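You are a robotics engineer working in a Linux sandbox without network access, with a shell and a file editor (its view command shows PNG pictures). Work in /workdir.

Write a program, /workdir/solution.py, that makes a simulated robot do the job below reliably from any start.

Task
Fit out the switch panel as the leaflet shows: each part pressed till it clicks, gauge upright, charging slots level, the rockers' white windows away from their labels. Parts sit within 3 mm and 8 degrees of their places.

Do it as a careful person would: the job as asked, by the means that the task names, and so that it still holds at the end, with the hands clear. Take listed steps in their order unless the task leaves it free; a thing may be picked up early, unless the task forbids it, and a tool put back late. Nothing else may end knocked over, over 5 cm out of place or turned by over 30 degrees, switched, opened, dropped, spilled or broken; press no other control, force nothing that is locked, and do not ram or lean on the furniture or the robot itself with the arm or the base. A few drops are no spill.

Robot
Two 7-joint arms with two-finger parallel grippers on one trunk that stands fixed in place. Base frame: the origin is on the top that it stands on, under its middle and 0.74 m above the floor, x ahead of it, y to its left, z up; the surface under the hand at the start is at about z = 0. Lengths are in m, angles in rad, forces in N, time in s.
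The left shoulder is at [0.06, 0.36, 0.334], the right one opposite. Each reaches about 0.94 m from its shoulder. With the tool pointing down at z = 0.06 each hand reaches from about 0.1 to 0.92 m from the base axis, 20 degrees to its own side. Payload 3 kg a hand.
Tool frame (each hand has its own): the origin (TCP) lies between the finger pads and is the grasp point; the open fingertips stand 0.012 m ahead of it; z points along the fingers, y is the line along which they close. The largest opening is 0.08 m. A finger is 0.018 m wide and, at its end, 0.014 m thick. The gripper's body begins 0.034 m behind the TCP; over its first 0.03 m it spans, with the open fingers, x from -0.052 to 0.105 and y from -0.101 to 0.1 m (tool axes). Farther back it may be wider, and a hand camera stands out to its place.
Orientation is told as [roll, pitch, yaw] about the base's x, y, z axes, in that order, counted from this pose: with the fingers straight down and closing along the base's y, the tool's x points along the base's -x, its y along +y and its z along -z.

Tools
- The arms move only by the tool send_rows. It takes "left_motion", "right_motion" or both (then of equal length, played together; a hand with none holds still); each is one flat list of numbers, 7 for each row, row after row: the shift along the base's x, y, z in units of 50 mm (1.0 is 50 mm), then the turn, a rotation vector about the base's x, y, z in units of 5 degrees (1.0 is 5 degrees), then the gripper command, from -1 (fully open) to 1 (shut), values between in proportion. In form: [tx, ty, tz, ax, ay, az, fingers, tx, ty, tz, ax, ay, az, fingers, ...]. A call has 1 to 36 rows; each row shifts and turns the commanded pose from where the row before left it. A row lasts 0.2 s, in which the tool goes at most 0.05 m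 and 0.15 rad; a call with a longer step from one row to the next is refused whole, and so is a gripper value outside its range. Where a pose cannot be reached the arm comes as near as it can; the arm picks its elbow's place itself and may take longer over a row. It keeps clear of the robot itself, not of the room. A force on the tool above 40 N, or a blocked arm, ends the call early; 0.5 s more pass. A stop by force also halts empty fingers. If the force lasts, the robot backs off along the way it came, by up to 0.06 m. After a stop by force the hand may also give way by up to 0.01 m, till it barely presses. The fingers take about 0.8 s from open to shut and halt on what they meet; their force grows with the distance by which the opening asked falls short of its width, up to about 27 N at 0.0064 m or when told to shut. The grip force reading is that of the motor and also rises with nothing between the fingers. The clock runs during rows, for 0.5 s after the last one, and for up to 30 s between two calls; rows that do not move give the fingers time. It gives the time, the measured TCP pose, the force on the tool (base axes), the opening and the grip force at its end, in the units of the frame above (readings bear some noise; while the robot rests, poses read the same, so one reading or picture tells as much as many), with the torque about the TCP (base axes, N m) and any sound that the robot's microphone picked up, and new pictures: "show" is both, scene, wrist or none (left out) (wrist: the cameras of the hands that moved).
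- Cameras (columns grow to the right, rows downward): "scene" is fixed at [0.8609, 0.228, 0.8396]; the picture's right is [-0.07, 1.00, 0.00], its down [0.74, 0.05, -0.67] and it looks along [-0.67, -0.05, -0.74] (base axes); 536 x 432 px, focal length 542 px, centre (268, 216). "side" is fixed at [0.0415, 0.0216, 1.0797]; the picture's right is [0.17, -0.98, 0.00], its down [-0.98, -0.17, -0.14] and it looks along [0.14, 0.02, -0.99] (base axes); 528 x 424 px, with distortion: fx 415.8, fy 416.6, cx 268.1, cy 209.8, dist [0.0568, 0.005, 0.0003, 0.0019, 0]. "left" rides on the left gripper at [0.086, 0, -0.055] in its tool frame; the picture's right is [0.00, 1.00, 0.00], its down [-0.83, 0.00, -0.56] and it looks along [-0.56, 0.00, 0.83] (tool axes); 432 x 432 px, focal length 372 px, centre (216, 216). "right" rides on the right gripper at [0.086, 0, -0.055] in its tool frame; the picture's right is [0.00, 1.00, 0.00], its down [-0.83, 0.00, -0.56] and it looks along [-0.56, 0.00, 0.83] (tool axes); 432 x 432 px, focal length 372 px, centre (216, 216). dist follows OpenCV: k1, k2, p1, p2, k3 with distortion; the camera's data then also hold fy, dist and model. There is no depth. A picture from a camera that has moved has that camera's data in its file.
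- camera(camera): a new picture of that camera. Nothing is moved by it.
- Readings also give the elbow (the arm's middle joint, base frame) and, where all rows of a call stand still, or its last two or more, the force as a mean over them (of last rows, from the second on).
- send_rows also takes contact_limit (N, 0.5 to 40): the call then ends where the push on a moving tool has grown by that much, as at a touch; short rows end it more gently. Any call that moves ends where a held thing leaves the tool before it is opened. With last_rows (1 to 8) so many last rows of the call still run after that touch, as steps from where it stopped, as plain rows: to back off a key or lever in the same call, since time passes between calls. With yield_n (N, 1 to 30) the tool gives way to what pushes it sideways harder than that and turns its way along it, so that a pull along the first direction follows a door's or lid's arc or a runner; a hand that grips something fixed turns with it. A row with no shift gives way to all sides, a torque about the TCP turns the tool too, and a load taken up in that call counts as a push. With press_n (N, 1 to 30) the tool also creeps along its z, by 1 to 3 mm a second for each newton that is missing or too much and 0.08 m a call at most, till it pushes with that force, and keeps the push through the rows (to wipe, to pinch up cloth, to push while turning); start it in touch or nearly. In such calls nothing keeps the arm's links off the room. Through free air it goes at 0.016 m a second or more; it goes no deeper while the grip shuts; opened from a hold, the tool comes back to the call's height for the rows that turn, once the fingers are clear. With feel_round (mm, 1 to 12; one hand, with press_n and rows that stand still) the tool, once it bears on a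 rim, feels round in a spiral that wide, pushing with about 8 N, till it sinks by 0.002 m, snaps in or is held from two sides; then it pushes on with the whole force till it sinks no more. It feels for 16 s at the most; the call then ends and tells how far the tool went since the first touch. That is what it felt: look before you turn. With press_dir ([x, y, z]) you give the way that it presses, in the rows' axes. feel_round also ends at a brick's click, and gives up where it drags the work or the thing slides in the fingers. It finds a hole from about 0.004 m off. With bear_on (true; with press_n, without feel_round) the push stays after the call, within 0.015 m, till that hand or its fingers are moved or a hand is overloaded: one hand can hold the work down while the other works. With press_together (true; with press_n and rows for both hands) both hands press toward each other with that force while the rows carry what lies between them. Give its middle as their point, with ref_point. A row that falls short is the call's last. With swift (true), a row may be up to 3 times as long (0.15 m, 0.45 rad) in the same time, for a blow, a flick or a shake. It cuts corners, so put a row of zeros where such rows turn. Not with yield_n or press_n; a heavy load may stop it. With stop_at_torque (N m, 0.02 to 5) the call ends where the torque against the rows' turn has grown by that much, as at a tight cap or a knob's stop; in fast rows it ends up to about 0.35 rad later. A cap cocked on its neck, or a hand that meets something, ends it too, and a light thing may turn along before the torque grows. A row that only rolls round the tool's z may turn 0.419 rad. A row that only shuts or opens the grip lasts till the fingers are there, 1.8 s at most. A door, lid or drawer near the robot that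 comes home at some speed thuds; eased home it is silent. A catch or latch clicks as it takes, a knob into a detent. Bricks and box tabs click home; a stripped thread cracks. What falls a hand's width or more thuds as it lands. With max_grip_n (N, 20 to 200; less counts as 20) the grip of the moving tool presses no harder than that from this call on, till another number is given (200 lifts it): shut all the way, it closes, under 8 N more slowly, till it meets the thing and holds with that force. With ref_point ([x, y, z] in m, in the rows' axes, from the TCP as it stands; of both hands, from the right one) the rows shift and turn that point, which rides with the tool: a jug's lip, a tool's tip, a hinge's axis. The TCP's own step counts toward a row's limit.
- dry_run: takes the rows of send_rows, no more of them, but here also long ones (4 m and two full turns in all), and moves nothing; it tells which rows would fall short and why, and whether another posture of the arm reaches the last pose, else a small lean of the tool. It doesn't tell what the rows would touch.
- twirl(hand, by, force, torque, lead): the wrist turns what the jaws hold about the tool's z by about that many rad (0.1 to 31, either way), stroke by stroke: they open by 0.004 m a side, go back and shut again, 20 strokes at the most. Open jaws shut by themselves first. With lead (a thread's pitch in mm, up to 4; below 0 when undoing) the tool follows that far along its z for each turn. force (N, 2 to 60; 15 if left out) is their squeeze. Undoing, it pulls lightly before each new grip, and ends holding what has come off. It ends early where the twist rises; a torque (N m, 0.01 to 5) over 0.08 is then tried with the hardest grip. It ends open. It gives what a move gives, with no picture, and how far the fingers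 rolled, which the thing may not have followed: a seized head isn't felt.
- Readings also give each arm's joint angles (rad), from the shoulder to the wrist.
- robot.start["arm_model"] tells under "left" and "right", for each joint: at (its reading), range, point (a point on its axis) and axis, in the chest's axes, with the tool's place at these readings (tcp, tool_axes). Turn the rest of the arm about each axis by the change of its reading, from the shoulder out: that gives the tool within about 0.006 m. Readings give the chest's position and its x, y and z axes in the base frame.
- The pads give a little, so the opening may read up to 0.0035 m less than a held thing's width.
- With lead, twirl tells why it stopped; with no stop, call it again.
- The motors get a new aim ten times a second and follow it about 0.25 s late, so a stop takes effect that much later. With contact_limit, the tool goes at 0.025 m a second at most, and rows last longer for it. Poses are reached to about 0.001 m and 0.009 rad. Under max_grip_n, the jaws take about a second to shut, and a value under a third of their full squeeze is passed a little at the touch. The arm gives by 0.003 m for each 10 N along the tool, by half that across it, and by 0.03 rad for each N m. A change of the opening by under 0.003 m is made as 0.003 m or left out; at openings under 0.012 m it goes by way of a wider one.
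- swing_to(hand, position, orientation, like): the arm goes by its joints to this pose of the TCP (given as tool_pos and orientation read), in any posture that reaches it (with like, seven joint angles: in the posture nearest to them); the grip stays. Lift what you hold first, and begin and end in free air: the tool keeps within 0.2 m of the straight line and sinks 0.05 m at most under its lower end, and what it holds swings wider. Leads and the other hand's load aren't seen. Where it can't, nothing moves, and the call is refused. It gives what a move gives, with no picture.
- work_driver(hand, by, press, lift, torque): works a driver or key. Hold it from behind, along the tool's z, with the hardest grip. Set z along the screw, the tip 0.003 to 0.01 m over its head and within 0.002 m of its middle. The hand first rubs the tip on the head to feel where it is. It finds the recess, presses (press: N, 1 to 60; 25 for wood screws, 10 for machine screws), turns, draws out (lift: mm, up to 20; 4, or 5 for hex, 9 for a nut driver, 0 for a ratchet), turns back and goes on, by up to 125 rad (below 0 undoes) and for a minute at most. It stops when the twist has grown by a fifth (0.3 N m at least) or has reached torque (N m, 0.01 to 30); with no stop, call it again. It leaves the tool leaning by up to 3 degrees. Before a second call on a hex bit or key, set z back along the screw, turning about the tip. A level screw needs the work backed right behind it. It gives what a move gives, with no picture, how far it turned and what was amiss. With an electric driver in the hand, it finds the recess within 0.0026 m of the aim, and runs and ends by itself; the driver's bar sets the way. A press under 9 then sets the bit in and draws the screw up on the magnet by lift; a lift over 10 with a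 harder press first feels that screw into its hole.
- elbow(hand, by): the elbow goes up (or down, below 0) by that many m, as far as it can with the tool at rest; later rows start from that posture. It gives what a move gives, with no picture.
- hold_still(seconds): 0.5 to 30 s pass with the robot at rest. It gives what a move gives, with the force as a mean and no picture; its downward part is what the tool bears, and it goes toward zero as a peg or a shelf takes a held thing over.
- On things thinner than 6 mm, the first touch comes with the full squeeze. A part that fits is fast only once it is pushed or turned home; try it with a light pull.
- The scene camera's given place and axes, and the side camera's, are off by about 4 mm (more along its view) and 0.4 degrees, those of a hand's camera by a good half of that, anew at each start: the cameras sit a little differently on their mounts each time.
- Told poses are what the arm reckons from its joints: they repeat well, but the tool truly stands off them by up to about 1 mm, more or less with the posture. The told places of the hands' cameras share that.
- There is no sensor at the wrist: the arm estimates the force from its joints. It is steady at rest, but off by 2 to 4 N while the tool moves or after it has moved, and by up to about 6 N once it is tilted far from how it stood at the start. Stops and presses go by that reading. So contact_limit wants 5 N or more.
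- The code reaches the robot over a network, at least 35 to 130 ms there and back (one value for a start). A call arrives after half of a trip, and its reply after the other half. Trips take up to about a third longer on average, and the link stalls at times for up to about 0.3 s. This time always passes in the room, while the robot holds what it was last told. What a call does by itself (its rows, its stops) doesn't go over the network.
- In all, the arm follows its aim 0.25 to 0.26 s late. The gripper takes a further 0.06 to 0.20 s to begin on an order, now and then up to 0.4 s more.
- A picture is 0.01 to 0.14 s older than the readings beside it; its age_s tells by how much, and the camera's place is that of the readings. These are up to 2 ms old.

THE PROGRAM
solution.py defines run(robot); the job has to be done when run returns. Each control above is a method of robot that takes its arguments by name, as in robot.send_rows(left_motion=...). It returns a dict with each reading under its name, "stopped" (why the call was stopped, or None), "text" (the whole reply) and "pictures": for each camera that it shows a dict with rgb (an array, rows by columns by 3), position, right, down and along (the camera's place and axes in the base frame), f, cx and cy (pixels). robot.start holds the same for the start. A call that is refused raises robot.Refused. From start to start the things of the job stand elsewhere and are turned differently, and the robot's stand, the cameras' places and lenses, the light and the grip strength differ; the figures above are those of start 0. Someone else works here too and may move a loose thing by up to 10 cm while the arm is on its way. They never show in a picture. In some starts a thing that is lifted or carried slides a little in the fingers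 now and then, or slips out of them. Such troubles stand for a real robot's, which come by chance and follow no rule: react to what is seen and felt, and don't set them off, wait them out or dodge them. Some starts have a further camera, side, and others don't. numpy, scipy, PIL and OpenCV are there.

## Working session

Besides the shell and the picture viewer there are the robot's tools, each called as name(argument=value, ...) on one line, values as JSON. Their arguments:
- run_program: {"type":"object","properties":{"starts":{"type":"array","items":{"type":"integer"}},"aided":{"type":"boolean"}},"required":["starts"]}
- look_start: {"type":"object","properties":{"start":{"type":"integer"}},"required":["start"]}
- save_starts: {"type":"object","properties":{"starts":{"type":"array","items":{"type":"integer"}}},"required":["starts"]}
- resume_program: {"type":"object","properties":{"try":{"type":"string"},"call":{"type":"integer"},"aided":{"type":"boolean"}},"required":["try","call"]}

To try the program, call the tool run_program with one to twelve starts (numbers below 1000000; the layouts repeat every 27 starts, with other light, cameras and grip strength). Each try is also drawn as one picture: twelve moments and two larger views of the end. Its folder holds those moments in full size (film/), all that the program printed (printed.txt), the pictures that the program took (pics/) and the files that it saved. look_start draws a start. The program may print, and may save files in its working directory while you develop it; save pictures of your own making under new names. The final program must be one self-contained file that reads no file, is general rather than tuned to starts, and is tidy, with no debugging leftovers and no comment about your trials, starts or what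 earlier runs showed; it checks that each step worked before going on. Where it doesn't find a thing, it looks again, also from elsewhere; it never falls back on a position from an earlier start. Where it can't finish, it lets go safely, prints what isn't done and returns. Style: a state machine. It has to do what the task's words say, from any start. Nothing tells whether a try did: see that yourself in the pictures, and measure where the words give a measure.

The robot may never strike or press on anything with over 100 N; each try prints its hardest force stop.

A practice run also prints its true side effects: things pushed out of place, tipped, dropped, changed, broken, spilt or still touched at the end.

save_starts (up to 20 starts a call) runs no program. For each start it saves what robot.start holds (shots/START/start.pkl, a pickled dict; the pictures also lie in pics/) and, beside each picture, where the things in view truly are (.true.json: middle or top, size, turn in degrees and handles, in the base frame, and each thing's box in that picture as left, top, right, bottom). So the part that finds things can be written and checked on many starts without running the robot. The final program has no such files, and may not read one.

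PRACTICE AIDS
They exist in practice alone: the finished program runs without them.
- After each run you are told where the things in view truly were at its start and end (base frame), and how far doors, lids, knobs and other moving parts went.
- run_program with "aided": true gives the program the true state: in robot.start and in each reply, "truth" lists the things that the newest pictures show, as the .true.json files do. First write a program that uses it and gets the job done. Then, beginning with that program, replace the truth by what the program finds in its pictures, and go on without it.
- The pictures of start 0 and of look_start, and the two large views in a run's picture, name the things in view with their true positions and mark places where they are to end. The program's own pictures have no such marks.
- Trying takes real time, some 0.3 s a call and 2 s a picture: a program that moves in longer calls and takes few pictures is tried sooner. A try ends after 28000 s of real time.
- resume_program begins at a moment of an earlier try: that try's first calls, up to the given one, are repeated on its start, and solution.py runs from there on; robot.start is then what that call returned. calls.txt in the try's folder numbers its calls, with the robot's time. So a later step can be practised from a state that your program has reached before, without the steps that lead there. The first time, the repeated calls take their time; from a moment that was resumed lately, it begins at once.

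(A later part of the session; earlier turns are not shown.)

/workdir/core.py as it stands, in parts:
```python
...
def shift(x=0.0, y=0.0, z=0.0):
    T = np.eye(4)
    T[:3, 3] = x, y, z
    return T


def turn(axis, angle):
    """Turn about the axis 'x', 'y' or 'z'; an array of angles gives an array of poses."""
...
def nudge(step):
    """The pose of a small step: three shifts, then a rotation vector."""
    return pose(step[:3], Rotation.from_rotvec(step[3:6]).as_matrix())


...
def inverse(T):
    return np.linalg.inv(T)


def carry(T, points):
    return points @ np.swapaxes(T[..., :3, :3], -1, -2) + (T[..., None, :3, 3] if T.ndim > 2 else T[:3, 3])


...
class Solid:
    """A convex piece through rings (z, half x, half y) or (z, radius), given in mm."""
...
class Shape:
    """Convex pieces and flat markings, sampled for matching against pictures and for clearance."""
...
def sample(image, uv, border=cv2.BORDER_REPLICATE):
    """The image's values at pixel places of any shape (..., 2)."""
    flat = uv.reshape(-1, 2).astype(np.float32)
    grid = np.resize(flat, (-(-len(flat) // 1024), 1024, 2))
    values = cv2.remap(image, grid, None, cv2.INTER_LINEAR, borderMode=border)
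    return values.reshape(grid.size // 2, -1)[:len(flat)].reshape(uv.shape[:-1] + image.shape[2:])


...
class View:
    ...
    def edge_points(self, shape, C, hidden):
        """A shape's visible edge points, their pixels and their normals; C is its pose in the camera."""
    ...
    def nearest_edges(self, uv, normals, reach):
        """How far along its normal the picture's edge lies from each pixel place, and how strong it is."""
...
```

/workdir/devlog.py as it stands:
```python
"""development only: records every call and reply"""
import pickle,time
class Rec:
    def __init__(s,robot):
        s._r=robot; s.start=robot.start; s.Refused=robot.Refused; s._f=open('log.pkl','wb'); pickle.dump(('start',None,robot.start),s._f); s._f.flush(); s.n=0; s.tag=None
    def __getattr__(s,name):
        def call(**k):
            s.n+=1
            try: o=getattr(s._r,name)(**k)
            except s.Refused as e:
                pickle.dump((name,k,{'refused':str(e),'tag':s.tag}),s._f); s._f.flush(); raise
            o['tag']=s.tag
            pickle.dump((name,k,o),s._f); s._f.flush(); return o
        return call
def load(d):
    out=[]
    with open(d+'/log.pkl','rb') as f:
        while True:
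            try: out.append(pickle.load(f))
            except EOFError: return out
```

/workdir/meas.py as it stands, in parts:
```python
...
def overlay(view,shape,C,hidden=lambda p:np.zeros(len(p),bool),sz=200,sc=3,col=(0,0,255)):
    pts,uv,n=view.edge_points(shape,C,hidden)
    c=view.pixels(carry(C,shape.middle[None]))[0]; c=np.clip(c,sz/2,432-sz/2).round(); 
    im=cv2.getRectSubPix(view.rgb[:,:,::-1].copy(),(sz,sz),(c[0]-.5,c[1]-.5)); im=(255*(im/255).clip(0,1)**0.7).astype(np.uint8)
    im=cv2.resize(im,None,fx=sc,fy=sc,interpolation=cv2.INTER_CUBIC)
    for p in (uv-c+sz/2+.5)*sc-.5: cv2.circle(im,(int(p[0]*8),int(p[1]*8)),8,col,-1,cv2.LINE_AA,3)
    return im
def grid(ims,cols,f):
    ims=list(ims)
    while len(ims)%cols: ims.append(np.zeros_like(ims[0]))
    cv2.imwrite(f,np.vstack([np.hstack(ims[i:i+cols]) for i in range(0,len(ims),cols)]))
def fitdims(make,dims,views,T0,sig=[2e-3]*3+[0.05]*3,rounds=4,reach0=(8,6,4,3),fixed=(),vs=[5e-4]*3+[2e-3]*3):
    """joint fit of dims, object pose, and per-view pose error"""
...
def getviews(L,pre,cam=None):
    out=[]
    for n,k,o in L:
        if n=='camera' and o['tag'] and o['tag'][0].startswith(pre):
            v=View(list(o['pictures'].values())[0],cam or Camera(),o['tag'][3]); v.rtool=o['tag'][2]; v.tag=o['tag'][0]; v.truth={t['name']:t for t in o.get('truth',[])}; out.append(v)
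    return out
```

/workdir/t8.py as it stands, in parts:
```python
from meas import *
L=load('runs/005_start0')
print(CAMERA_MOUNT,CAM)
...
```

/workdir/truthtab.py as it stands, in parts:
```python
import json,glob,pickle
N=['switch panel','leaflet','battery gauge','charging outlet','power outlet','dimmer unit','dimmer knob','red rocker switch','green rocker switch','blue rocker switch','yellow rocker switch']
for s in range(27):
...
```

```bash
cd /workdir; cat > t9.py <<'E'
from meas import *
import sys
L5=load('runs/005_start0');L8=load('runs/008_start13')
def gauge(d): return Shape(Solid('black',[(-d['L'],d['rb']-d['c']),(d['c']-d['L'],d['rb']),(0,d['rb'])]),Solid('metal',[(0,d['R']),(d['h1'],d['R']),(d['H'],d['R2'])]),Solid('white',[(d['H']+.05,d['rd'])]))
def charging(d): return Shape(Solid('black',[(-d['L'],d['rb']-d['c']),(d['c']-d['L'],d['rb']),(0,d['rb'])]),Solid('teal',[(0,d['R']),(d['h1'],d['R']),(d['H'],d['R2'])]))
def power(d): return Shape(Solid('metal',[(-d['L'],d['rb']-d['c']),(d['c']-d['L'],d['rb']),(0,d['rb'])]),Solid('white',[(0,d['R']),(d['h1'],d['R']),(d['H'],d['R2'])]),Solid('grey',[(d['H']+.05,d['rd'])]))
def knob(d): return Shape(Solid('black',[(0,d['R']),(d['h1'],d['R']),(d['H'],d['R2'])]))
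def dimmer(d): return Shape(Solid('black',[(-d['L'],d['b']-d['c'],d['b']-d['c']),(d['c']-d['L'],d['b'],d['b']),(0,d['b'],d['b'])]),Solid('grey',[(0,d['R'],d['R']),(d['H'],d['R'],d['R'])]),Solid('metal',[(d['H'],d['rs']),(d['Hs']-1,d['rs']),(d['Hs'],d['rs']-1)]))
def rocker(d): return Shape(Solid('black',[(-d['L'],d['bx']-d['c'],d['by']-d['c']),(d['c']-d['L'],d['bx'],d['by']),(0,d['bx'],d['by'])]),Solid('black',[(0,d['fx'],d['fy']),(d['f'],d['fx'],d['fy'])]),Solid('red',[(d['f'],d['cx'],d['cy']),(d['H']-d['cc'],d['cx'],d['cy']),(d['H'],d['cx']-d['cc'],d['cy']-d['cc'])]))
def coarse(shape,V,t,tilt,spin=0):
    best=None
    for yaw in np.arange(0,360,3) if tilt else [0]:
        T=shift(*t['centre'])@turn('z',yaw*DEG)@turn('y',tilt*DEG)@shift(*-shape.middle)
        s=0
        for v in V:
            pts,uv,n=v.edge_points(shape,inverse(v.pose)@T,lambda p:np.zeros(len(p),bool)); m,st=v.nearest_edges(uv,n,2); s+=np.minimum(st,15).mean()
        if best is None or s>best[0]: best=(s,yaw,T)
    print('yaw',best[1],t['yaw']); return best[2]
jobs={'gauge':(gauge,dict(L=28,rb=23.3,c=1.5,R=28,h1=9,H=11,R2=26,rd=25),L8,'battery','battery gauge',0),
'charging':(charging,dict(L=30,rb=13.3,c=1.5,R=18,h1=10,H=11,R2=17),L5,'charging','charging outlet',0),
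'power':(power,dict(L=30,rb=12,c=1.5,R=16.5,h1=10,H=11,R2=15.5,rd=10.5),L5,'power','power outlet',82),
'knob':(knob,dict(R=13,h1=19,H=20,R2=12),L5,'knob','dimmer knob',0),
'dimmer':(dimmer,dict(L=22,b=11.5,c=1.5,R=17,H=8,rs=2.8,Hs=22),L8,'dimmer','dimmer unit',76),
'rocker':(rocker,dict(L=28,bx=10,by=18,c=1.5,fx=13,fy=22,f=3,cx=10,cy=18,H=13,cc=1),L8,'red','red rocker switch',84)}
ims=[]
for k,(mk,d,L,pre,name,tilt) in jobs.items():
    V=getviews(L,pre); t=V[0].truth[name]; print(k,len(V))
    T0=coarse(mk(d),V,t,tilt)
    d,x,S=fitdims(mk,d,V,T0,sig=[2e-3]*3+([0.05]*3 if tilt else [1e-4]*3),rounds=6,reach0=(5,4,3),vs=[5e-4,5e-4,3e-4]+[1e-3]*3)
    T=T0@nudge(x[:6]); print('  ',T[:3,3],np.arccos(T[2,2])/DEG,carry(T,S[0].shape.corners)[:,2].min())
    ims+=[overlay(s.view,s.shape,s.place(x),sz=170,sc=2.3) for s in S[1:3]]
grid(ims,4,'v/a.png')
E
python3 t9.py
```

```text
gauge 2
yaw 0 -9.0
{'L': '27.19(0.72)', 'rb': '23.86(0.13)', 'c': '2.31(0.72)', 'R': '27.86(0.15)', 'h1': '3.11(0.64)', 'H': '8.88(0.15)', 'R2': '26.98(0.13)', 'rd': '24.50(0.12)'} rms 0.1377829677878986
   [ 0.2745 -0.2299  0.0303] 0.00016556606078638812 0.0031073220528860974
charging 7
yaw 0 -17.0
{'L': '30.03(0.71)', 'rb': '14.38(0.04)', 'c': '1.47(0.71)', 'R': '18.44(0.04)', 'h1': '9.47(0.12)', 'H': '11.54(0.23)', 'R2': '16.92(0.22)'} rms 0.1403719394186483
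   [ 0.2711 -0.0682  0.0261] 0.00044763963735634137 -0.0039679125828904
power 7
yaw 264 84.0
{'L': '30.60(0.15)', 'rb': '12.69(0.04)', 'c': '1.87(0.28)', 'R': '16.81(0.06)', 'h1': '10.31(0.24)', 'H': '11.37(0.06)', 'R2': '15.48(0.19)', 'rd': '10.78(0.17)'} rms 0.21014617546225758
   [ 0.2041 -0.0227  0.0145] 81.6524590142092 -0.0022478834788609396
knob 4
yaw 0 48.0
{'R': '12.91(0.04)', 'h1': '17.90(0.18)', 'H': '19.93(0.38)', 'R2': '11.43(0.34)'} rms 0.1390591917477001
   [ 0.3329  0.0137 -0.0008] 2.8457698550067317e-05 -0.0007858309836587657
dimmer 8
yaw 291 107.0
{'L': '22.32(0.07)', 'b': '11.99(0.03)', 'c': '2.00(0.10)', 'R': '16.77(0.03)', 'H': '8.59(0.04)', 'rs': '2.85(0.04)', 'Hs': '21.27(0.07)'} rms 0.19458778627523213
   [0.4323 0.0462 0.0191] 75.84700355390468 0.002515943667316136
rocker 8
yaw 297 116.0
{'L': '26.78(0.08)', 'bx': '10.50(0.05)', 'by': '18.67(0.04)', 'c': '2.15(0.13)', 'fx': '11.91(0.06)', 'fy': '21.91(0.05)', 'f': '4.63(0.04)', 'cx': '10.66(0.09)', 'cy': '18.07(0.05)', 'H': '14.50(0.07)', 'cc': '1.10(0.12)'} rms 0.1906603483945508
   [ 0.4463 -0.0398  0.0139] 84.83018502914736 0.0011845730471401403
```

View /workdir/v/a.png

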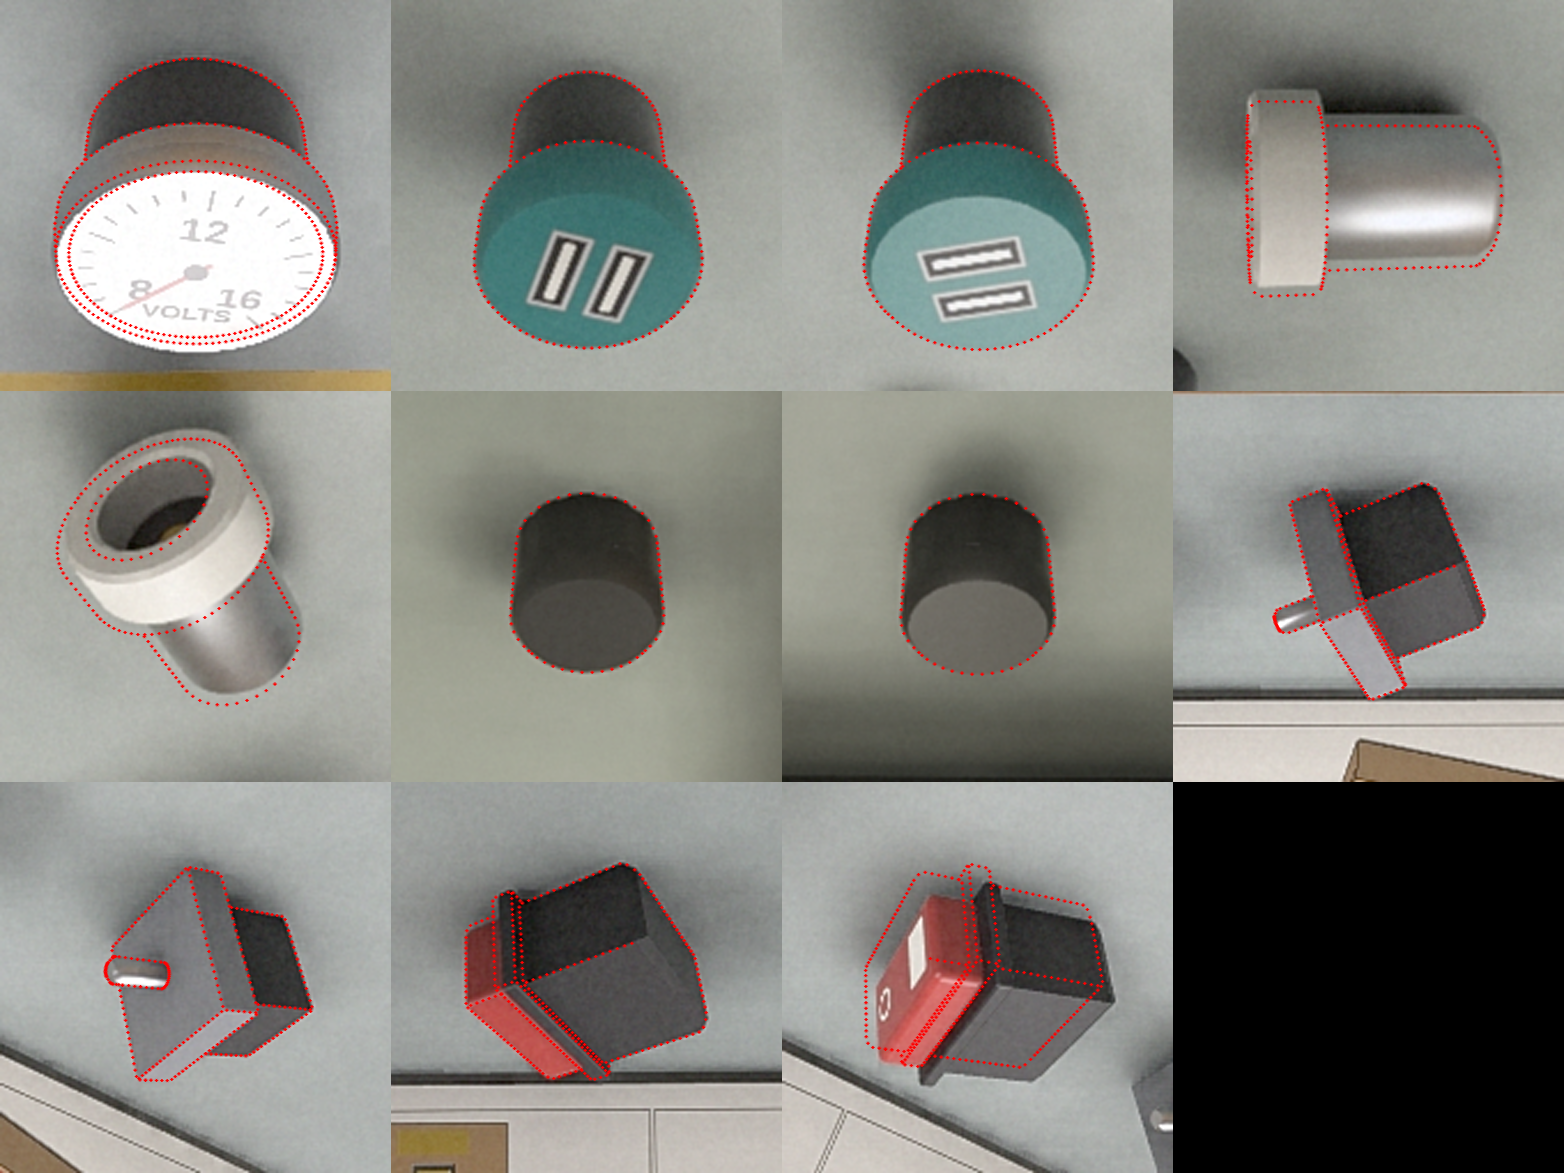

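```bash
cd /workdir; cat > t9.py <<'E'
from meas import *
import sys
L5=load('runs/005_start0');L8=load('runs/008_start13')
def gauge(d): return Shape(Solid('black',[(-d['L'],d['rb']-d['c']),(d['c']-d['L'],d['rb']),(0,d['rb'])]),Solid('metal',[(0,d['R']),(d['h1'],d['R']),(d['H'],d['R2'])]),Solid('white',[(d['H']+.05,d['rd'])]))
def charging(d): return Shape(Solid('black',[(-d['L'],d['rb']-d['c']),(d['c']-d['L'],d['rb']),(0,d['rb'])]),Solid('teal',[(0,d['R']),(d['h1'],d['R']),(d['H'],d['R2'])]))
def power(d): return Shape(Solid('metal',[(-d['L'],d['rb']-d['c']),(d['c']-d['L'],d['rb']),(0,d['rb'])]),Solid('white',[(0,d['R']),(d['h1'],d['R']),(d['H'],d['R2'])]),Solid('grey',[(d['H']+.05,d['rd'])]))
def knob(d): return Shape(Solid('black',[(0,d['R']),(d['h1'],d['R']),(d['H'],d['R2'])]))
def dimmer(d): return Shape(Solid('black',[(-d['L'],d['b']-d['c'],d['b']-d['c']),(d['c']-d['L'],d['b'],d['b']),(0,d['b'],d['b'])]),Solid('grey',[(0,d['R'],d['R']),(d['H'],d['R'],d['R'])]),Solid('metal',[(d['H'],d['rs']),(d['Hs']-1,d['rs']),(d['Hs'],d['rs']-1)]))
def rocker(d): return Shape(Solid('black',[(-d['L'],d['bx']-d['c'],d['by']-d['c']),(d['c']-d['L'],d['bx'],d['by']),(0,d['bx'],d['by'])]),Solid('black',[(0,d['fx'],d['fy']),(d['f'],d['fx'],d['fy'])]),Solid('red',[(d['f'],d['cx'],d['cy']),(d['H']-d['cc'],d['cx'],d['cy']),(d['H'],d['cx']-d['cc'],d['cy']-d['cc'])]))
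def ori(v):
    g=cv2.GaussianBlur(v.rgb,(0,0),1.0); gx=cv2.Sobel(g,-1,1,0)/8; gy=cv2.Sobel(g,-1,0,1)/8
    xx,yy,xy=(gx*gx).sum(2),(gy*gy).sum(2),(gx*gy).sum(2); t=xx+yy+25
    return np.dstack([(xx-yy)/t,2*xy/t])
def align(shape,V,T):
    """shift each view's told pose so that the model lands on the picture"""
    for v in V:
        O=ori(v); C=inverse(v.pose)@T
        pts,uv,n=v.edge_points(shape,C,lambda p:np.zeros(len(p),bool)); w=np.column_stack([n[:,0]**2-n[:,1]**2,2*n[:,0]*n[:,1]])
        sh=np.array(list(itertools.product(np.arange(-14,15),repeat=2)),float)
        s=(sample(O,uv[None]+sh[:,None])*w).sum(2).mean(1); b=sh[s.argmax()]*C[2,3]/v.focal
        v.told=v.told@shift(-b[0],-b[1],0); print('  shift',b*1000,s.max().round(2),end='')
    print()
jobs={'gauge':(gauge,dict(L=28,rb=23.6,c=2,R=28,h1=9,H=11,R2=26,rd=25),[(L8,'battery'),(L5,'battery')],'battery gauge',0,('L','c')),
'charging':(charging,dict(L=30,rb=13.6,c=2,R=18,h1=9.5,H=11,R2=16.5),[(L5,'charging'),(L8,'charging')],'charging outlet',0,('c',)),
'power':(power,dict(L=30,rb=12.1,c=2,R=16.5,h1=10,H=11,R2=15.5,rd=10.5),[(L5,'power')],'power outlet',82,()),
'knob':(knob,dict(R=13,h1=18,H=20,R2=11.5),[(L5,'knob')],'dimmer knob',0,()),
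'dimmer':(dimmer,dict(L=22,b=11.6,c=2,R=17,H=8,rs=2.8,Hs=22),[(L8,'dimmer'),(L5,'dimmer')],'dimmer unit',76,()),
'rocker':(rocker,dict(L=28,bx=10,by=18,c=2,fx=13,fy=22,f=3,cx=10,cy=18,H=13,cc=1),[(L8,'red')],'red rocker switch',84,())}
ims=[]
for k,(mk,d0,srcs,name,tilt,fixed) in jobs.items():
  for L,pre in srcs:
    V=getviews(L,pre); t=V[0].truth[name]; print(k,len(V)); shape=mk(d0)
    T0=shift(*t['centre'])@turn('z',(t['yaw']+180)*DEG)@turn('y',tilt*DEG)@shift(*-shape.middle)
    T0=shift(0,0,-carry(T0,shape.corners)[:,2].min())@T0
    align(shape,V,T0)
    d,x,S=fitdims(mk,dict(d0),V,T0,sig=[1e-3]*3+([0.02]*3 if tilt else [1e-4]*3),rounds=6,reach0=(3,2),vs=[1e-3,1e-3,3e-4]+[1e-3]*3,fixed=fixed)
    T=T0@nudge(x[:6]); print('  ',T[:3,3],np.arccos(T[2,2])/DEG,carry(T,S[0].shape.corners)[:,2].min())
    ims+=[overlay(s.view,s.shape,s.place(x),sz=170,sc=1.8) for s in (S[1:3] if k!='rocker' else S[:4])]
grid(ims,5,'v/a.png')
E
python3 t9.py
```

```text
gauge 2
  shift [0.     1.5333] 0.77  shift [-0.9372  2.3429] 0.67
{'rb': '24.09(0.12)', 'R': '28.40(0.11)', 'h1': '10.19(0.13)', 'H': '9.05(0.11)', 'R2': '28.67(0.12)', 'rd': '25.12(0.11)'} rms 0.20036820991072393
   [ 0.2742 -0.2301  0.0267] 0.00032482917689040006 -0.0012902590761139608
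gauge 5
  shift [ 0.8698 -4.7837] 0.76  shift [ 0.8553 -4.2765] 0.84  shift [-1.7084 -2.5626] 0.69  shift [ 0.     -1.7089] 0.76  shift [-0.8556 -3.8502] 0.7
{'rb': '24.18(0.11)', 'R': '28.59(0.09)', 'h1': '6.33(0.18)', 'H': '10.90(0.11)', 'R2': '24.28(1.00)', 'rd': '24.34(0.08)'} rms 0.1568310150447771
   [ 0.221  -0.1992  0.0283] 0.0008037819787382774 0.0003116407948274766
charging 7
  shift [ 0.7604 -3.4216] 0.9  shift [ 0.7723 -3.0891] 0.88  shift [ 0.7633 -2.6717] 0.87  shift [-0.7641 -3.4384] 0.87  shift [-0.7694 -2.6929] 0.85  shift [ 0.     -3.4891] 0.84  shift [-0.3806 -3.4256] 0.9
{'L': '29.89(0.15)', 'rb': '14.07(0.06)', 'R': '18.01(0.06)', 'h1': '9.29(0.12)', 'H': '11.29(0.22)', 'R2': '16.57(0.21)'} rms 0.1372454318668345
   [ 0.2716 -0.0686  0.0303] 0.00034819941641946417 0.00038606604488132176
charging 3
  shift [0.4951 1.9805] 0.87  shift [0.9882 1.9764] 0.88  shift [0.468 2.808] 0.89
{'L': '30.43(0.15)', 'rb': '13.99(0.06)', 'R': '18.03(0.08)', 'h1': '9.42(0.17)', 'H': '11.30(0.17)', 'R2': '16.54(0.22)'} rms 0.15309468207951768
   [ 0.4421 -0.14    0.0302] 4.4157516341109535e-05 -0.0002405182737293017
power 7
  shift [ 0.3981 -3.5828] 0.73  shift [ 0.     -3.6062] 0.67  shift [ 0.7743 -2.3228] 0.78  shift [-0.4144 -2.9005] 0.57  shift [ 0.    -2.405] 0.81  shift [-0.8337 -3.3347] 0.6  shift [-0.816  -3.2639] 0.65
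{'L': '30.61(0.13)', 'rb': '12.61(0.04)', 'c': '2.24(0.14)', 'R': '16.68(0.06)', 'h1': '10.16(0.10)', 'H': '11.25(0.05)', 'R2': '15.55(0.09)', 'rd': '11.24(0.07)'} rms 0.16136100736986067
   [ 0.2037 -0.0222  0.0163] 81.64960399022455 -0.0002888821436635991
knob 4
  shift [ 0.4302 -1.2905] 0.95  shift [ 0.4228 -0.8455] 0.95  shift [ 1.6788 -1.2591] 0.88  shift [1.2727 0.    ] 0.91
{'R': '12.85(0.06)', 'h1': '17.79(0.19)', 'H': '19.94(0.39)', 'R2': '11.28(0.36)'} rms 0.1449054298145719
   [0.3336 0.0138 0.0001] 1.891836025044376e-05 7.837752445519136e-05
dimmer 8
  shift [-1.2056  1.2056] 0.5  shift [-0.511   2.0442] 0.69  shift [1.0197 2.0394] 0.64  shift [1.4464 2.4107] 0.68  shift [1.3667 3.1889] 0.64  shift [0.4558 3.1907] 0.55  shift [-1.5313  2.0418] 0.67  shift [-0.9601  2.8803] 0.69
{'L': '22.53(0.08)', 'b': '12.12(0.03)', 'c': '2.13(0.10)', 'R': '16.95(0.03)', 'H': '8.68(0.04)', 'rs': '2.97(0.04)', 'Hs': '21.46(0.07)'} rms 0.19298391472676377
   [0.433  0.0467 0.0165] 75.89313597781077 -0.00021008341445715936
dimmer 3
  shift [ 0.     -5.2203] 0.51  shift [-1.2022 -2.4043] 0.53  shift [-2.0196 -3.6353] 0.44
{'L': '22.34(0.14)', 'b': '12.11(0.07)', 'c': '1.70(0.14)', 'R': '16.79(0.10)', 'H': '9.04(0.07)', 'rs': '2.72(0.08)', 'Hs': '21.75(0.14)'} rms 0.18600850025829044
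   [ 0.1429 -0.1917  0.0167] 76.11758472506403 -8.8955908042785e-05
rocker 8
  shift [1.6099 0.4025] 0.65  shift [1.5509 2.0679] 0.6  shift [2.0107 3.016 ] 0.65  shift [1.4027 3.7406] 0.78  shift [-0.4444  4.    ] 0.73  shift [-1.8054  2.7082] 0.63  shift [0.     1.5775] 0.73  shift [-0.9889  1.4833] 0.74
{'L': '26.63(0.09)', 'bx': '10.55(0.04)', 'by': '18.75(0.04)', 'c': '1.66(0.11)', 'fx': '12.79(0.04)', 'fy': '21.95(0.05)', 'f': '3.64(0.04)', 'cx': '9.65(0.04)', 'cy': '18.32(0.05)', 'H': '14.20(0.05)', 'cc': '0.02(0.03)'} rms 0.20580004420408685
   [ 0.4465 -0.0395  0.0129] 83.7666821095018 -0.0002518592243786824
```

View /workdir/v/a.png

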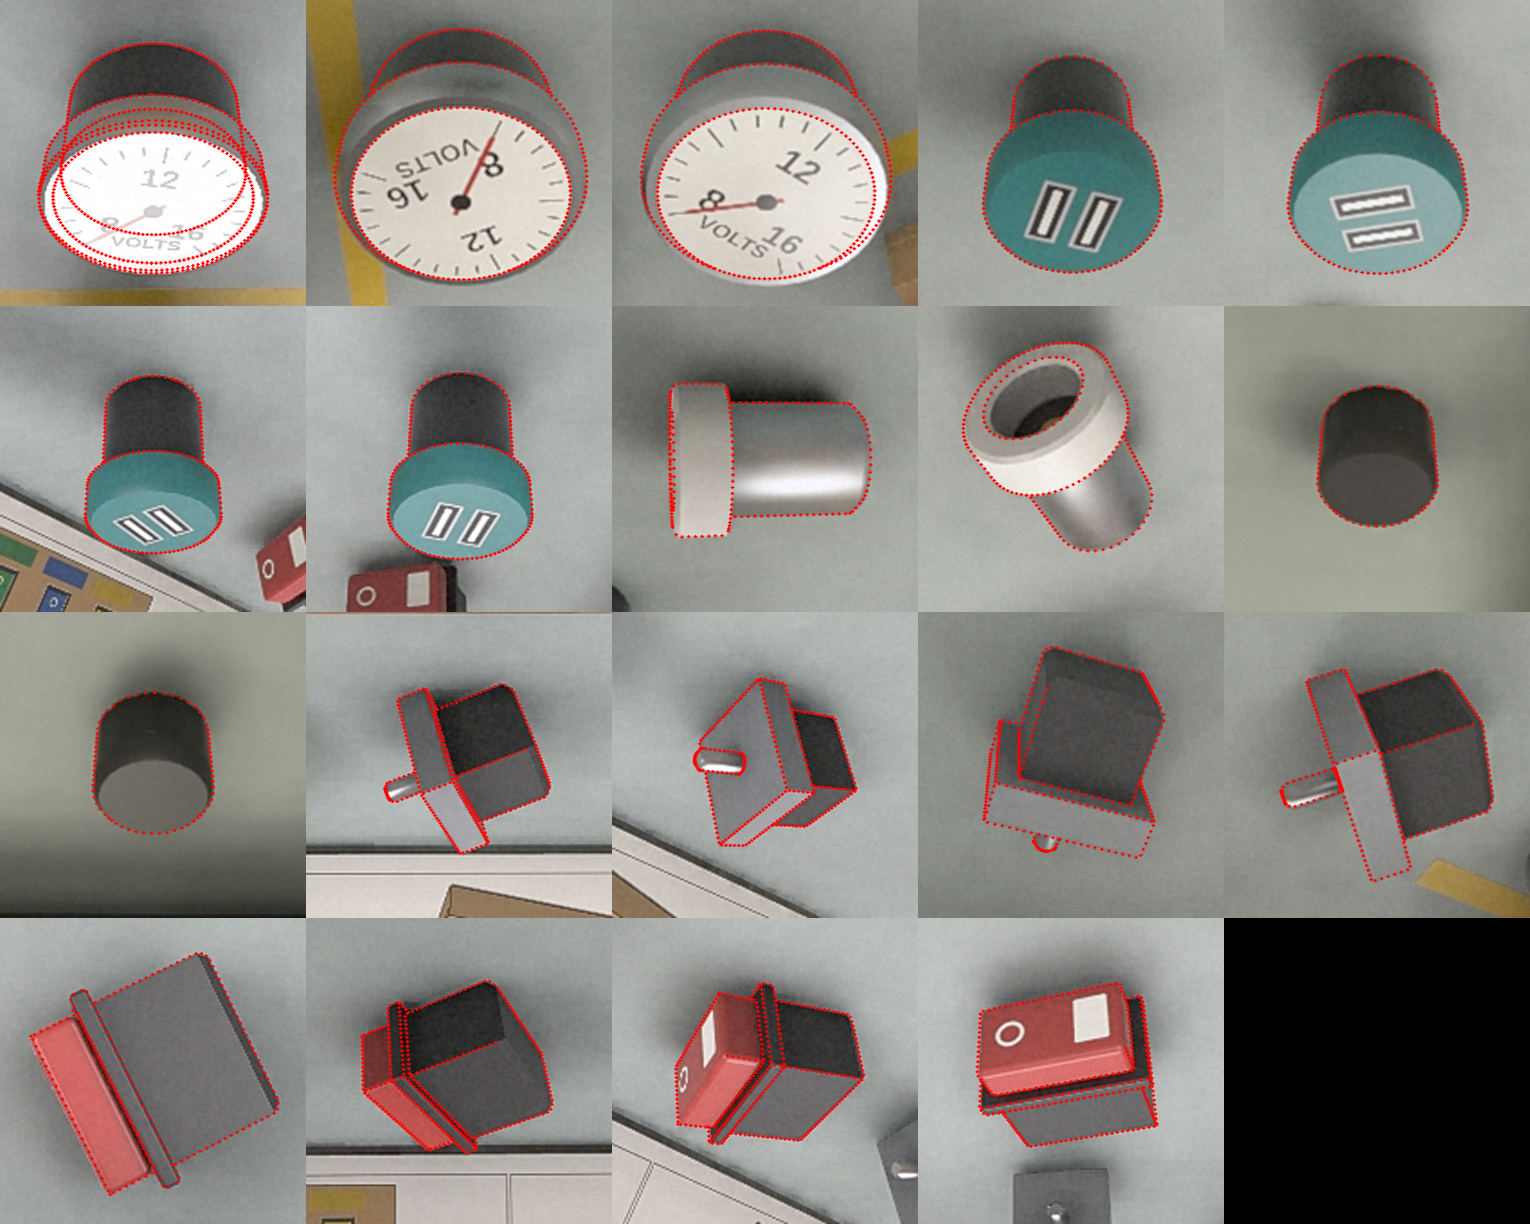

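```bash
cd /workdir; ls; ls src runs; wc -l src/*; cat build.sh; cat src/a_head.py src/b_shapes.py src/b2_parts.py
```

```text
__pycache__
build.sh
core.py
crop.py
dev2.py
devlib.py
devlog.py
dump.py
meas.py
mont.py
pics
runs
shots
solution.py
src
start0
t1.py
t2.py
t3.py
t4.py
t5.py
t6.py
t7.py
t8.py
t9.py
truthtab.py
v
runs:
003_start0
004_start0
005_start0
006_start6
007_start6
008_start13

src:
a_head.py
b2_parts.py
b_shapes.py
c_arm.py
d_view.py
   93 src/a_head.py
    2 src/b2_parts.py
   98 src/b_shapes.py
  102 src/c_arm.py
  114 src/d_view.py
  409 total
cd /workdir; cat src/a_head.py src/b_shapes.py src/b2_parts.py $(ls src/[c-y]_*.py | sort) > core.py; python3 -c "import core"
"""Fit out the switch panel with two arms.

A state machine (class Job, at the end) surveys the bench with the hand cameras and then takes the
parts in the leaflet's order. A standing part is picked by its head. A lying one is picked by its
body and handed to the other hand, which takes its head. The part and its hole are measured in one
picture, and the part is lowered, pressed till it clicks and checked.

Poses are 4 x 4 matrices in the base frame. Lengths are in m, angles in rad, forces in N.
"""
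import itertools
from dataclasses import dataclass, field

import cv2
import numpy as np
from scipy import ndimage
from scipy.spatial import cKDTree
from scipy.spatial.transform import Rotation

MM = 0.001
DEG = np.pi / 180


class Setback(Exception):
    """A step did not work; the state machine decides how to go on."""


# ======================================================================================= poses

def shift(x=0.0, y=0.0, z=0.0):
    T = np.eye(4)
    T[:3, 3] = x, y, z
    return T


def turn(axis, angle):
    """Turn about the axis 'x', 'y' or 'z'; an array of angles gives an array of poses."""
    i, j = {"x": (1, 2), "y": (2, 0), "z": (0, 1)}[axis]
    T = np.broadcast_to(np.eye(4), np.shape(angle) + (4, 4)).copy()
    T[..., i, i] = T[..., j, j] = np.cos(angle)
    T[..., j, i] = np.sin(angle)
    T[..., i, j] = -np.sin(angle)
    return T


def pose(position, axes):
    T = shift(*position)
    T[:3, :3] = axes
    return T


def nudge(step):
    """The pose of a small step: three shifts, then a rotation vector."""
    return pose(step[:3], Rotation.from_rotvec(step[3:6]).as_matrix())


def step_of(T):
    return np.concatenate([T[:3, 3], Rotation.from_matrix(T[:3, :3]).as_rotvec()])


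def inverse(T):
    return np.linalg.inv(T)


def carry(T, points):
    return points @ np.swapaxes(T[..., :3, :3], -1, -2) + (T[..., None, :3, 3] if T.ndim > 2 else T[:3, 3])


def gap(A, B):
    """Distance and angle between two poses."""
    step = step_of(inverse(A) @ B)
    return np.linalg.norm(step[:3]), np.linalg.norm(step[3:])


def between(A, B, share):
    spin = Rotation.from_matrix(B[:3, :3] @ A[:3, :3].T).as_rotvec()
    return pose(A[:3, 3] + share * (B[:3, 3] - A[:3, 3]), Rotation.from_rotvec(share * spin).as_matrix() @ A[:3, :3])


def unit(v):
    return v / (np.linalg.norm(v, axis=-1, keepdims=True) + 1e-12)


def wrap(angle):
    return (angle + np.pi) % (2 * np.pi) - np.pi


def heading(T):
    return np.arctan2(T[1, 0], T[0, 0])


DOWN = turn("y", np.pi)  # the tool's axes at roll = pitch = yaw = 0


# ====================================================================================== shapes

class Solid:
    """A convex piece through rings (z, half x, half y) or (z, radius), given in mm."""

    def __init__(self, paint, rings, at=(0, 0)):
        self.paint, self.round = paint, len(rings[0]) == 2
        if self.round:
            angles = np.linspace(0, 2 * np.pi, 40, endpoint=False)
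            outline = np.column_stack([np.cos(angles), np.sin(angles)]) * 1.002
        else:
            outline = np.array([[1, -1], [1, 1], [-1, 1], [-1, -1]])
        self.rings = MM * np.array([np.column_stack([outline * ring[1:] + at, np.full(len(outline), ring[0])]) for ring in rings])
        self.flat = len(rings) == 1
        following = np.roll(self.rings, -1, 1)
        self.walls = unit(np.cross(following[:-1] - self.rings[:-1], self.rings[1:] - self.rings[:-1]))
        self.normals = np.vstack([self.walls.reshape(-1, 3), [0, 0, -1], [0, 0, 1]])
        self.offsets = (self.normals * np.vstack([self.rings[:-1].reshape(-1, 3), self.rings[0, 0], self.rings[-1, 0]])).sum(1)

    def edges(self, spacing):
        """Rows of point, direction and the normals of the two faces that meet there."""
        count = self.rings.shape[1]
        up = np.tile([0.0, 0, 1], (1, count, 1))
        faces = np.concatenate([up, up] if self.flat else [-up, self.walls, up])
        lines = [(ring[i], ring[(i + 1) % count], faces[k, i], faces[k + 1, i]) for k, ring in enumerate(self.rings) for i in range(count)]
        lines += [(self.rings[k, i], self.rings[k + 1, i], wall[i - 1], wall[i]) for k, wall in enumerate(self.walls) for i in range(count)]
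        return np.array([[*(a + share * (b - a)), *unit(b - a), *one, *other]
                         for a, b, one, other in lines for share in spread(np.linalg.norm(b - a), spacing)])

    def skin(self, spacing):
        """Rows of point and normal, evenly spread over the surface."""
        rows = []
        for lower, upper, wall in zip(self.rings, self.rings[1:], self.walls):
            corners = np.linalg.norm(np.roll(lower, -1, 0) - lower, axis=1).cumsum()
            for rise in spread(np.linalg.norm(upper[0] - lower[0]), spacing):
                ring = lower + rise * (upper - lower)
                place = np.interp(spread(corners[-1], spacing) * corners[-1], np.r_[0, corners], np.arange(len(ring) + 1))
                index, share = place.astype(int), place[:, None] % 1
                rows.append(np.hstack([ring[index] * (1 - share) + np.roll(ring, -1, 0)[index] * share, wall[index]]))
        for ring, sign in [(self.rings[-1], 1)] + ([] if self.flat else [(self.rings[0], -1)]):
            low, size = ring.min(0), np.ptp(ring, axis=0)
            shares = np.array(list(itertools.product(spread(size[0], spacing), spread(size[1], spacing), [0])))
            points = (low + shares * size)[(np.hypot(*(shares[:, :2] - 0.5).T) < 0.5) | (not self.round)]
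            rows.append(np.hstack([points, np.tile([0, 0, sign], (len(points), 1))]))
        return np.vstack(rows)

    def hides(self, points, eye):
        """Which of the points lie behind this piece, seen from the eye."""
        if self.flat:
            low, high = self.rings[0].min(0), self.rings[0].max(0)
            inside = np.linalg.norm((points - (low + high) / 2)[:, :2] / (high - low)[:2], ord=2 if self.round else np.inf, axis=1) < 0.5
            return inside & (points[:, 2] < low[2] - 0.01 * MM) & (points[:, 2] > low[2] - 0.2 * MM)
        rate = (eye - points) @ self.normals.T
        with np.errstate(divide="ignore", invalid="ignore"):
            reach = (self.offsets - 0.1 * MM - points @ self.normals.T) / rate
        return np.maximum(np.where(rate < 0, reach, 0).max(1), 0) < np.minimum(np.where(rate >= 0, reach, 1).min(1), 1)


def spread(length, spacing):
    count = max(1, round(length / spacing))
    return (np.arange(count) + 0.5) / count


class Shape:
    """Convex pieces and flat markings, sampled for matching against pictures and for clearance."""

    def __init__(self, *solids, spacing=1.5 * MM):
        self.solids = solids
        edges, skins = [solid.edges(spacing) for solid in solids], [solid.skin(2 * spacing) for solid in solids]
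        self.edges, self.skin = np.vstack(edges), np.vstack(skins)
        self.skin_paints = np.repeat([PAINTS.index(solid.paint) for solid in solids], [len(skin) for skin in skins])
        self.patch = (2 * spacing) ** 2
        bend = (self.edges[:, 6:9] * self.edges[:, 9:12]).sum(1)
        self.sharp = (bend < 0.2) | np.repeat([solid.flat for solid in solids], [len(edge) for edge in edges])
        self.corners = np.vstack([solid.rings.reshape(-1, 3) for solid in solids])
        self.cloud = np.vstack([self.corners] + [skin[:, :3] for skin, solid in zip(skins, solids) if not solid.flat])
        self.middle = (self.corners.min(0) + self.corners.max(0)) / 2
        self.radius = np.linalg.norm(self.corners - self.middle, axis=1).max()

    def hides(self, points, eye):
        return np.any([solid.hides(points, eye) for solid in self.solids], 0)

    def outline(self, eye):
        """Points and directions of the edges that show from the eye."""
        towards = eye - self.edges[:, :3]
        one, other = (self.edges[:, 6:9] * towards).sum(1) > 0, (self.edges[:, 9:12] * towards).sum(1) > 0
        edges = self.edges[(one != other) | (one & self.sharp)]
        edges = edges[~self.hides(edges[:, :3], eye)]
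        return edges[:, :3], edges[:, 3:6]

    def face(self, eye):
        """Surface points that show from the eye, their paints and their areas as seen."""
        slant = (self.skin[:, 3:] * unit(eye - self.skin[:, :3])).sum(1)
        shown = np.flatnonzero(slant > 0.1)
        shown = shown[~self.hides(self.skin[shown, :3], eye)]
        return self.skin[shown, :3], self.skin_paints[shown], slant[shown] * self.patch


PAINTS = ["bench", "black", "grey", "white", "metal", "teal", "red", "green", "blue", "yellow", "wood"]
CAMERA_MOUNT = shift(0.086, 0, -0.055) @ turn("y", -34.25 * DEG) @ turn("z", 90 * DEG)
```

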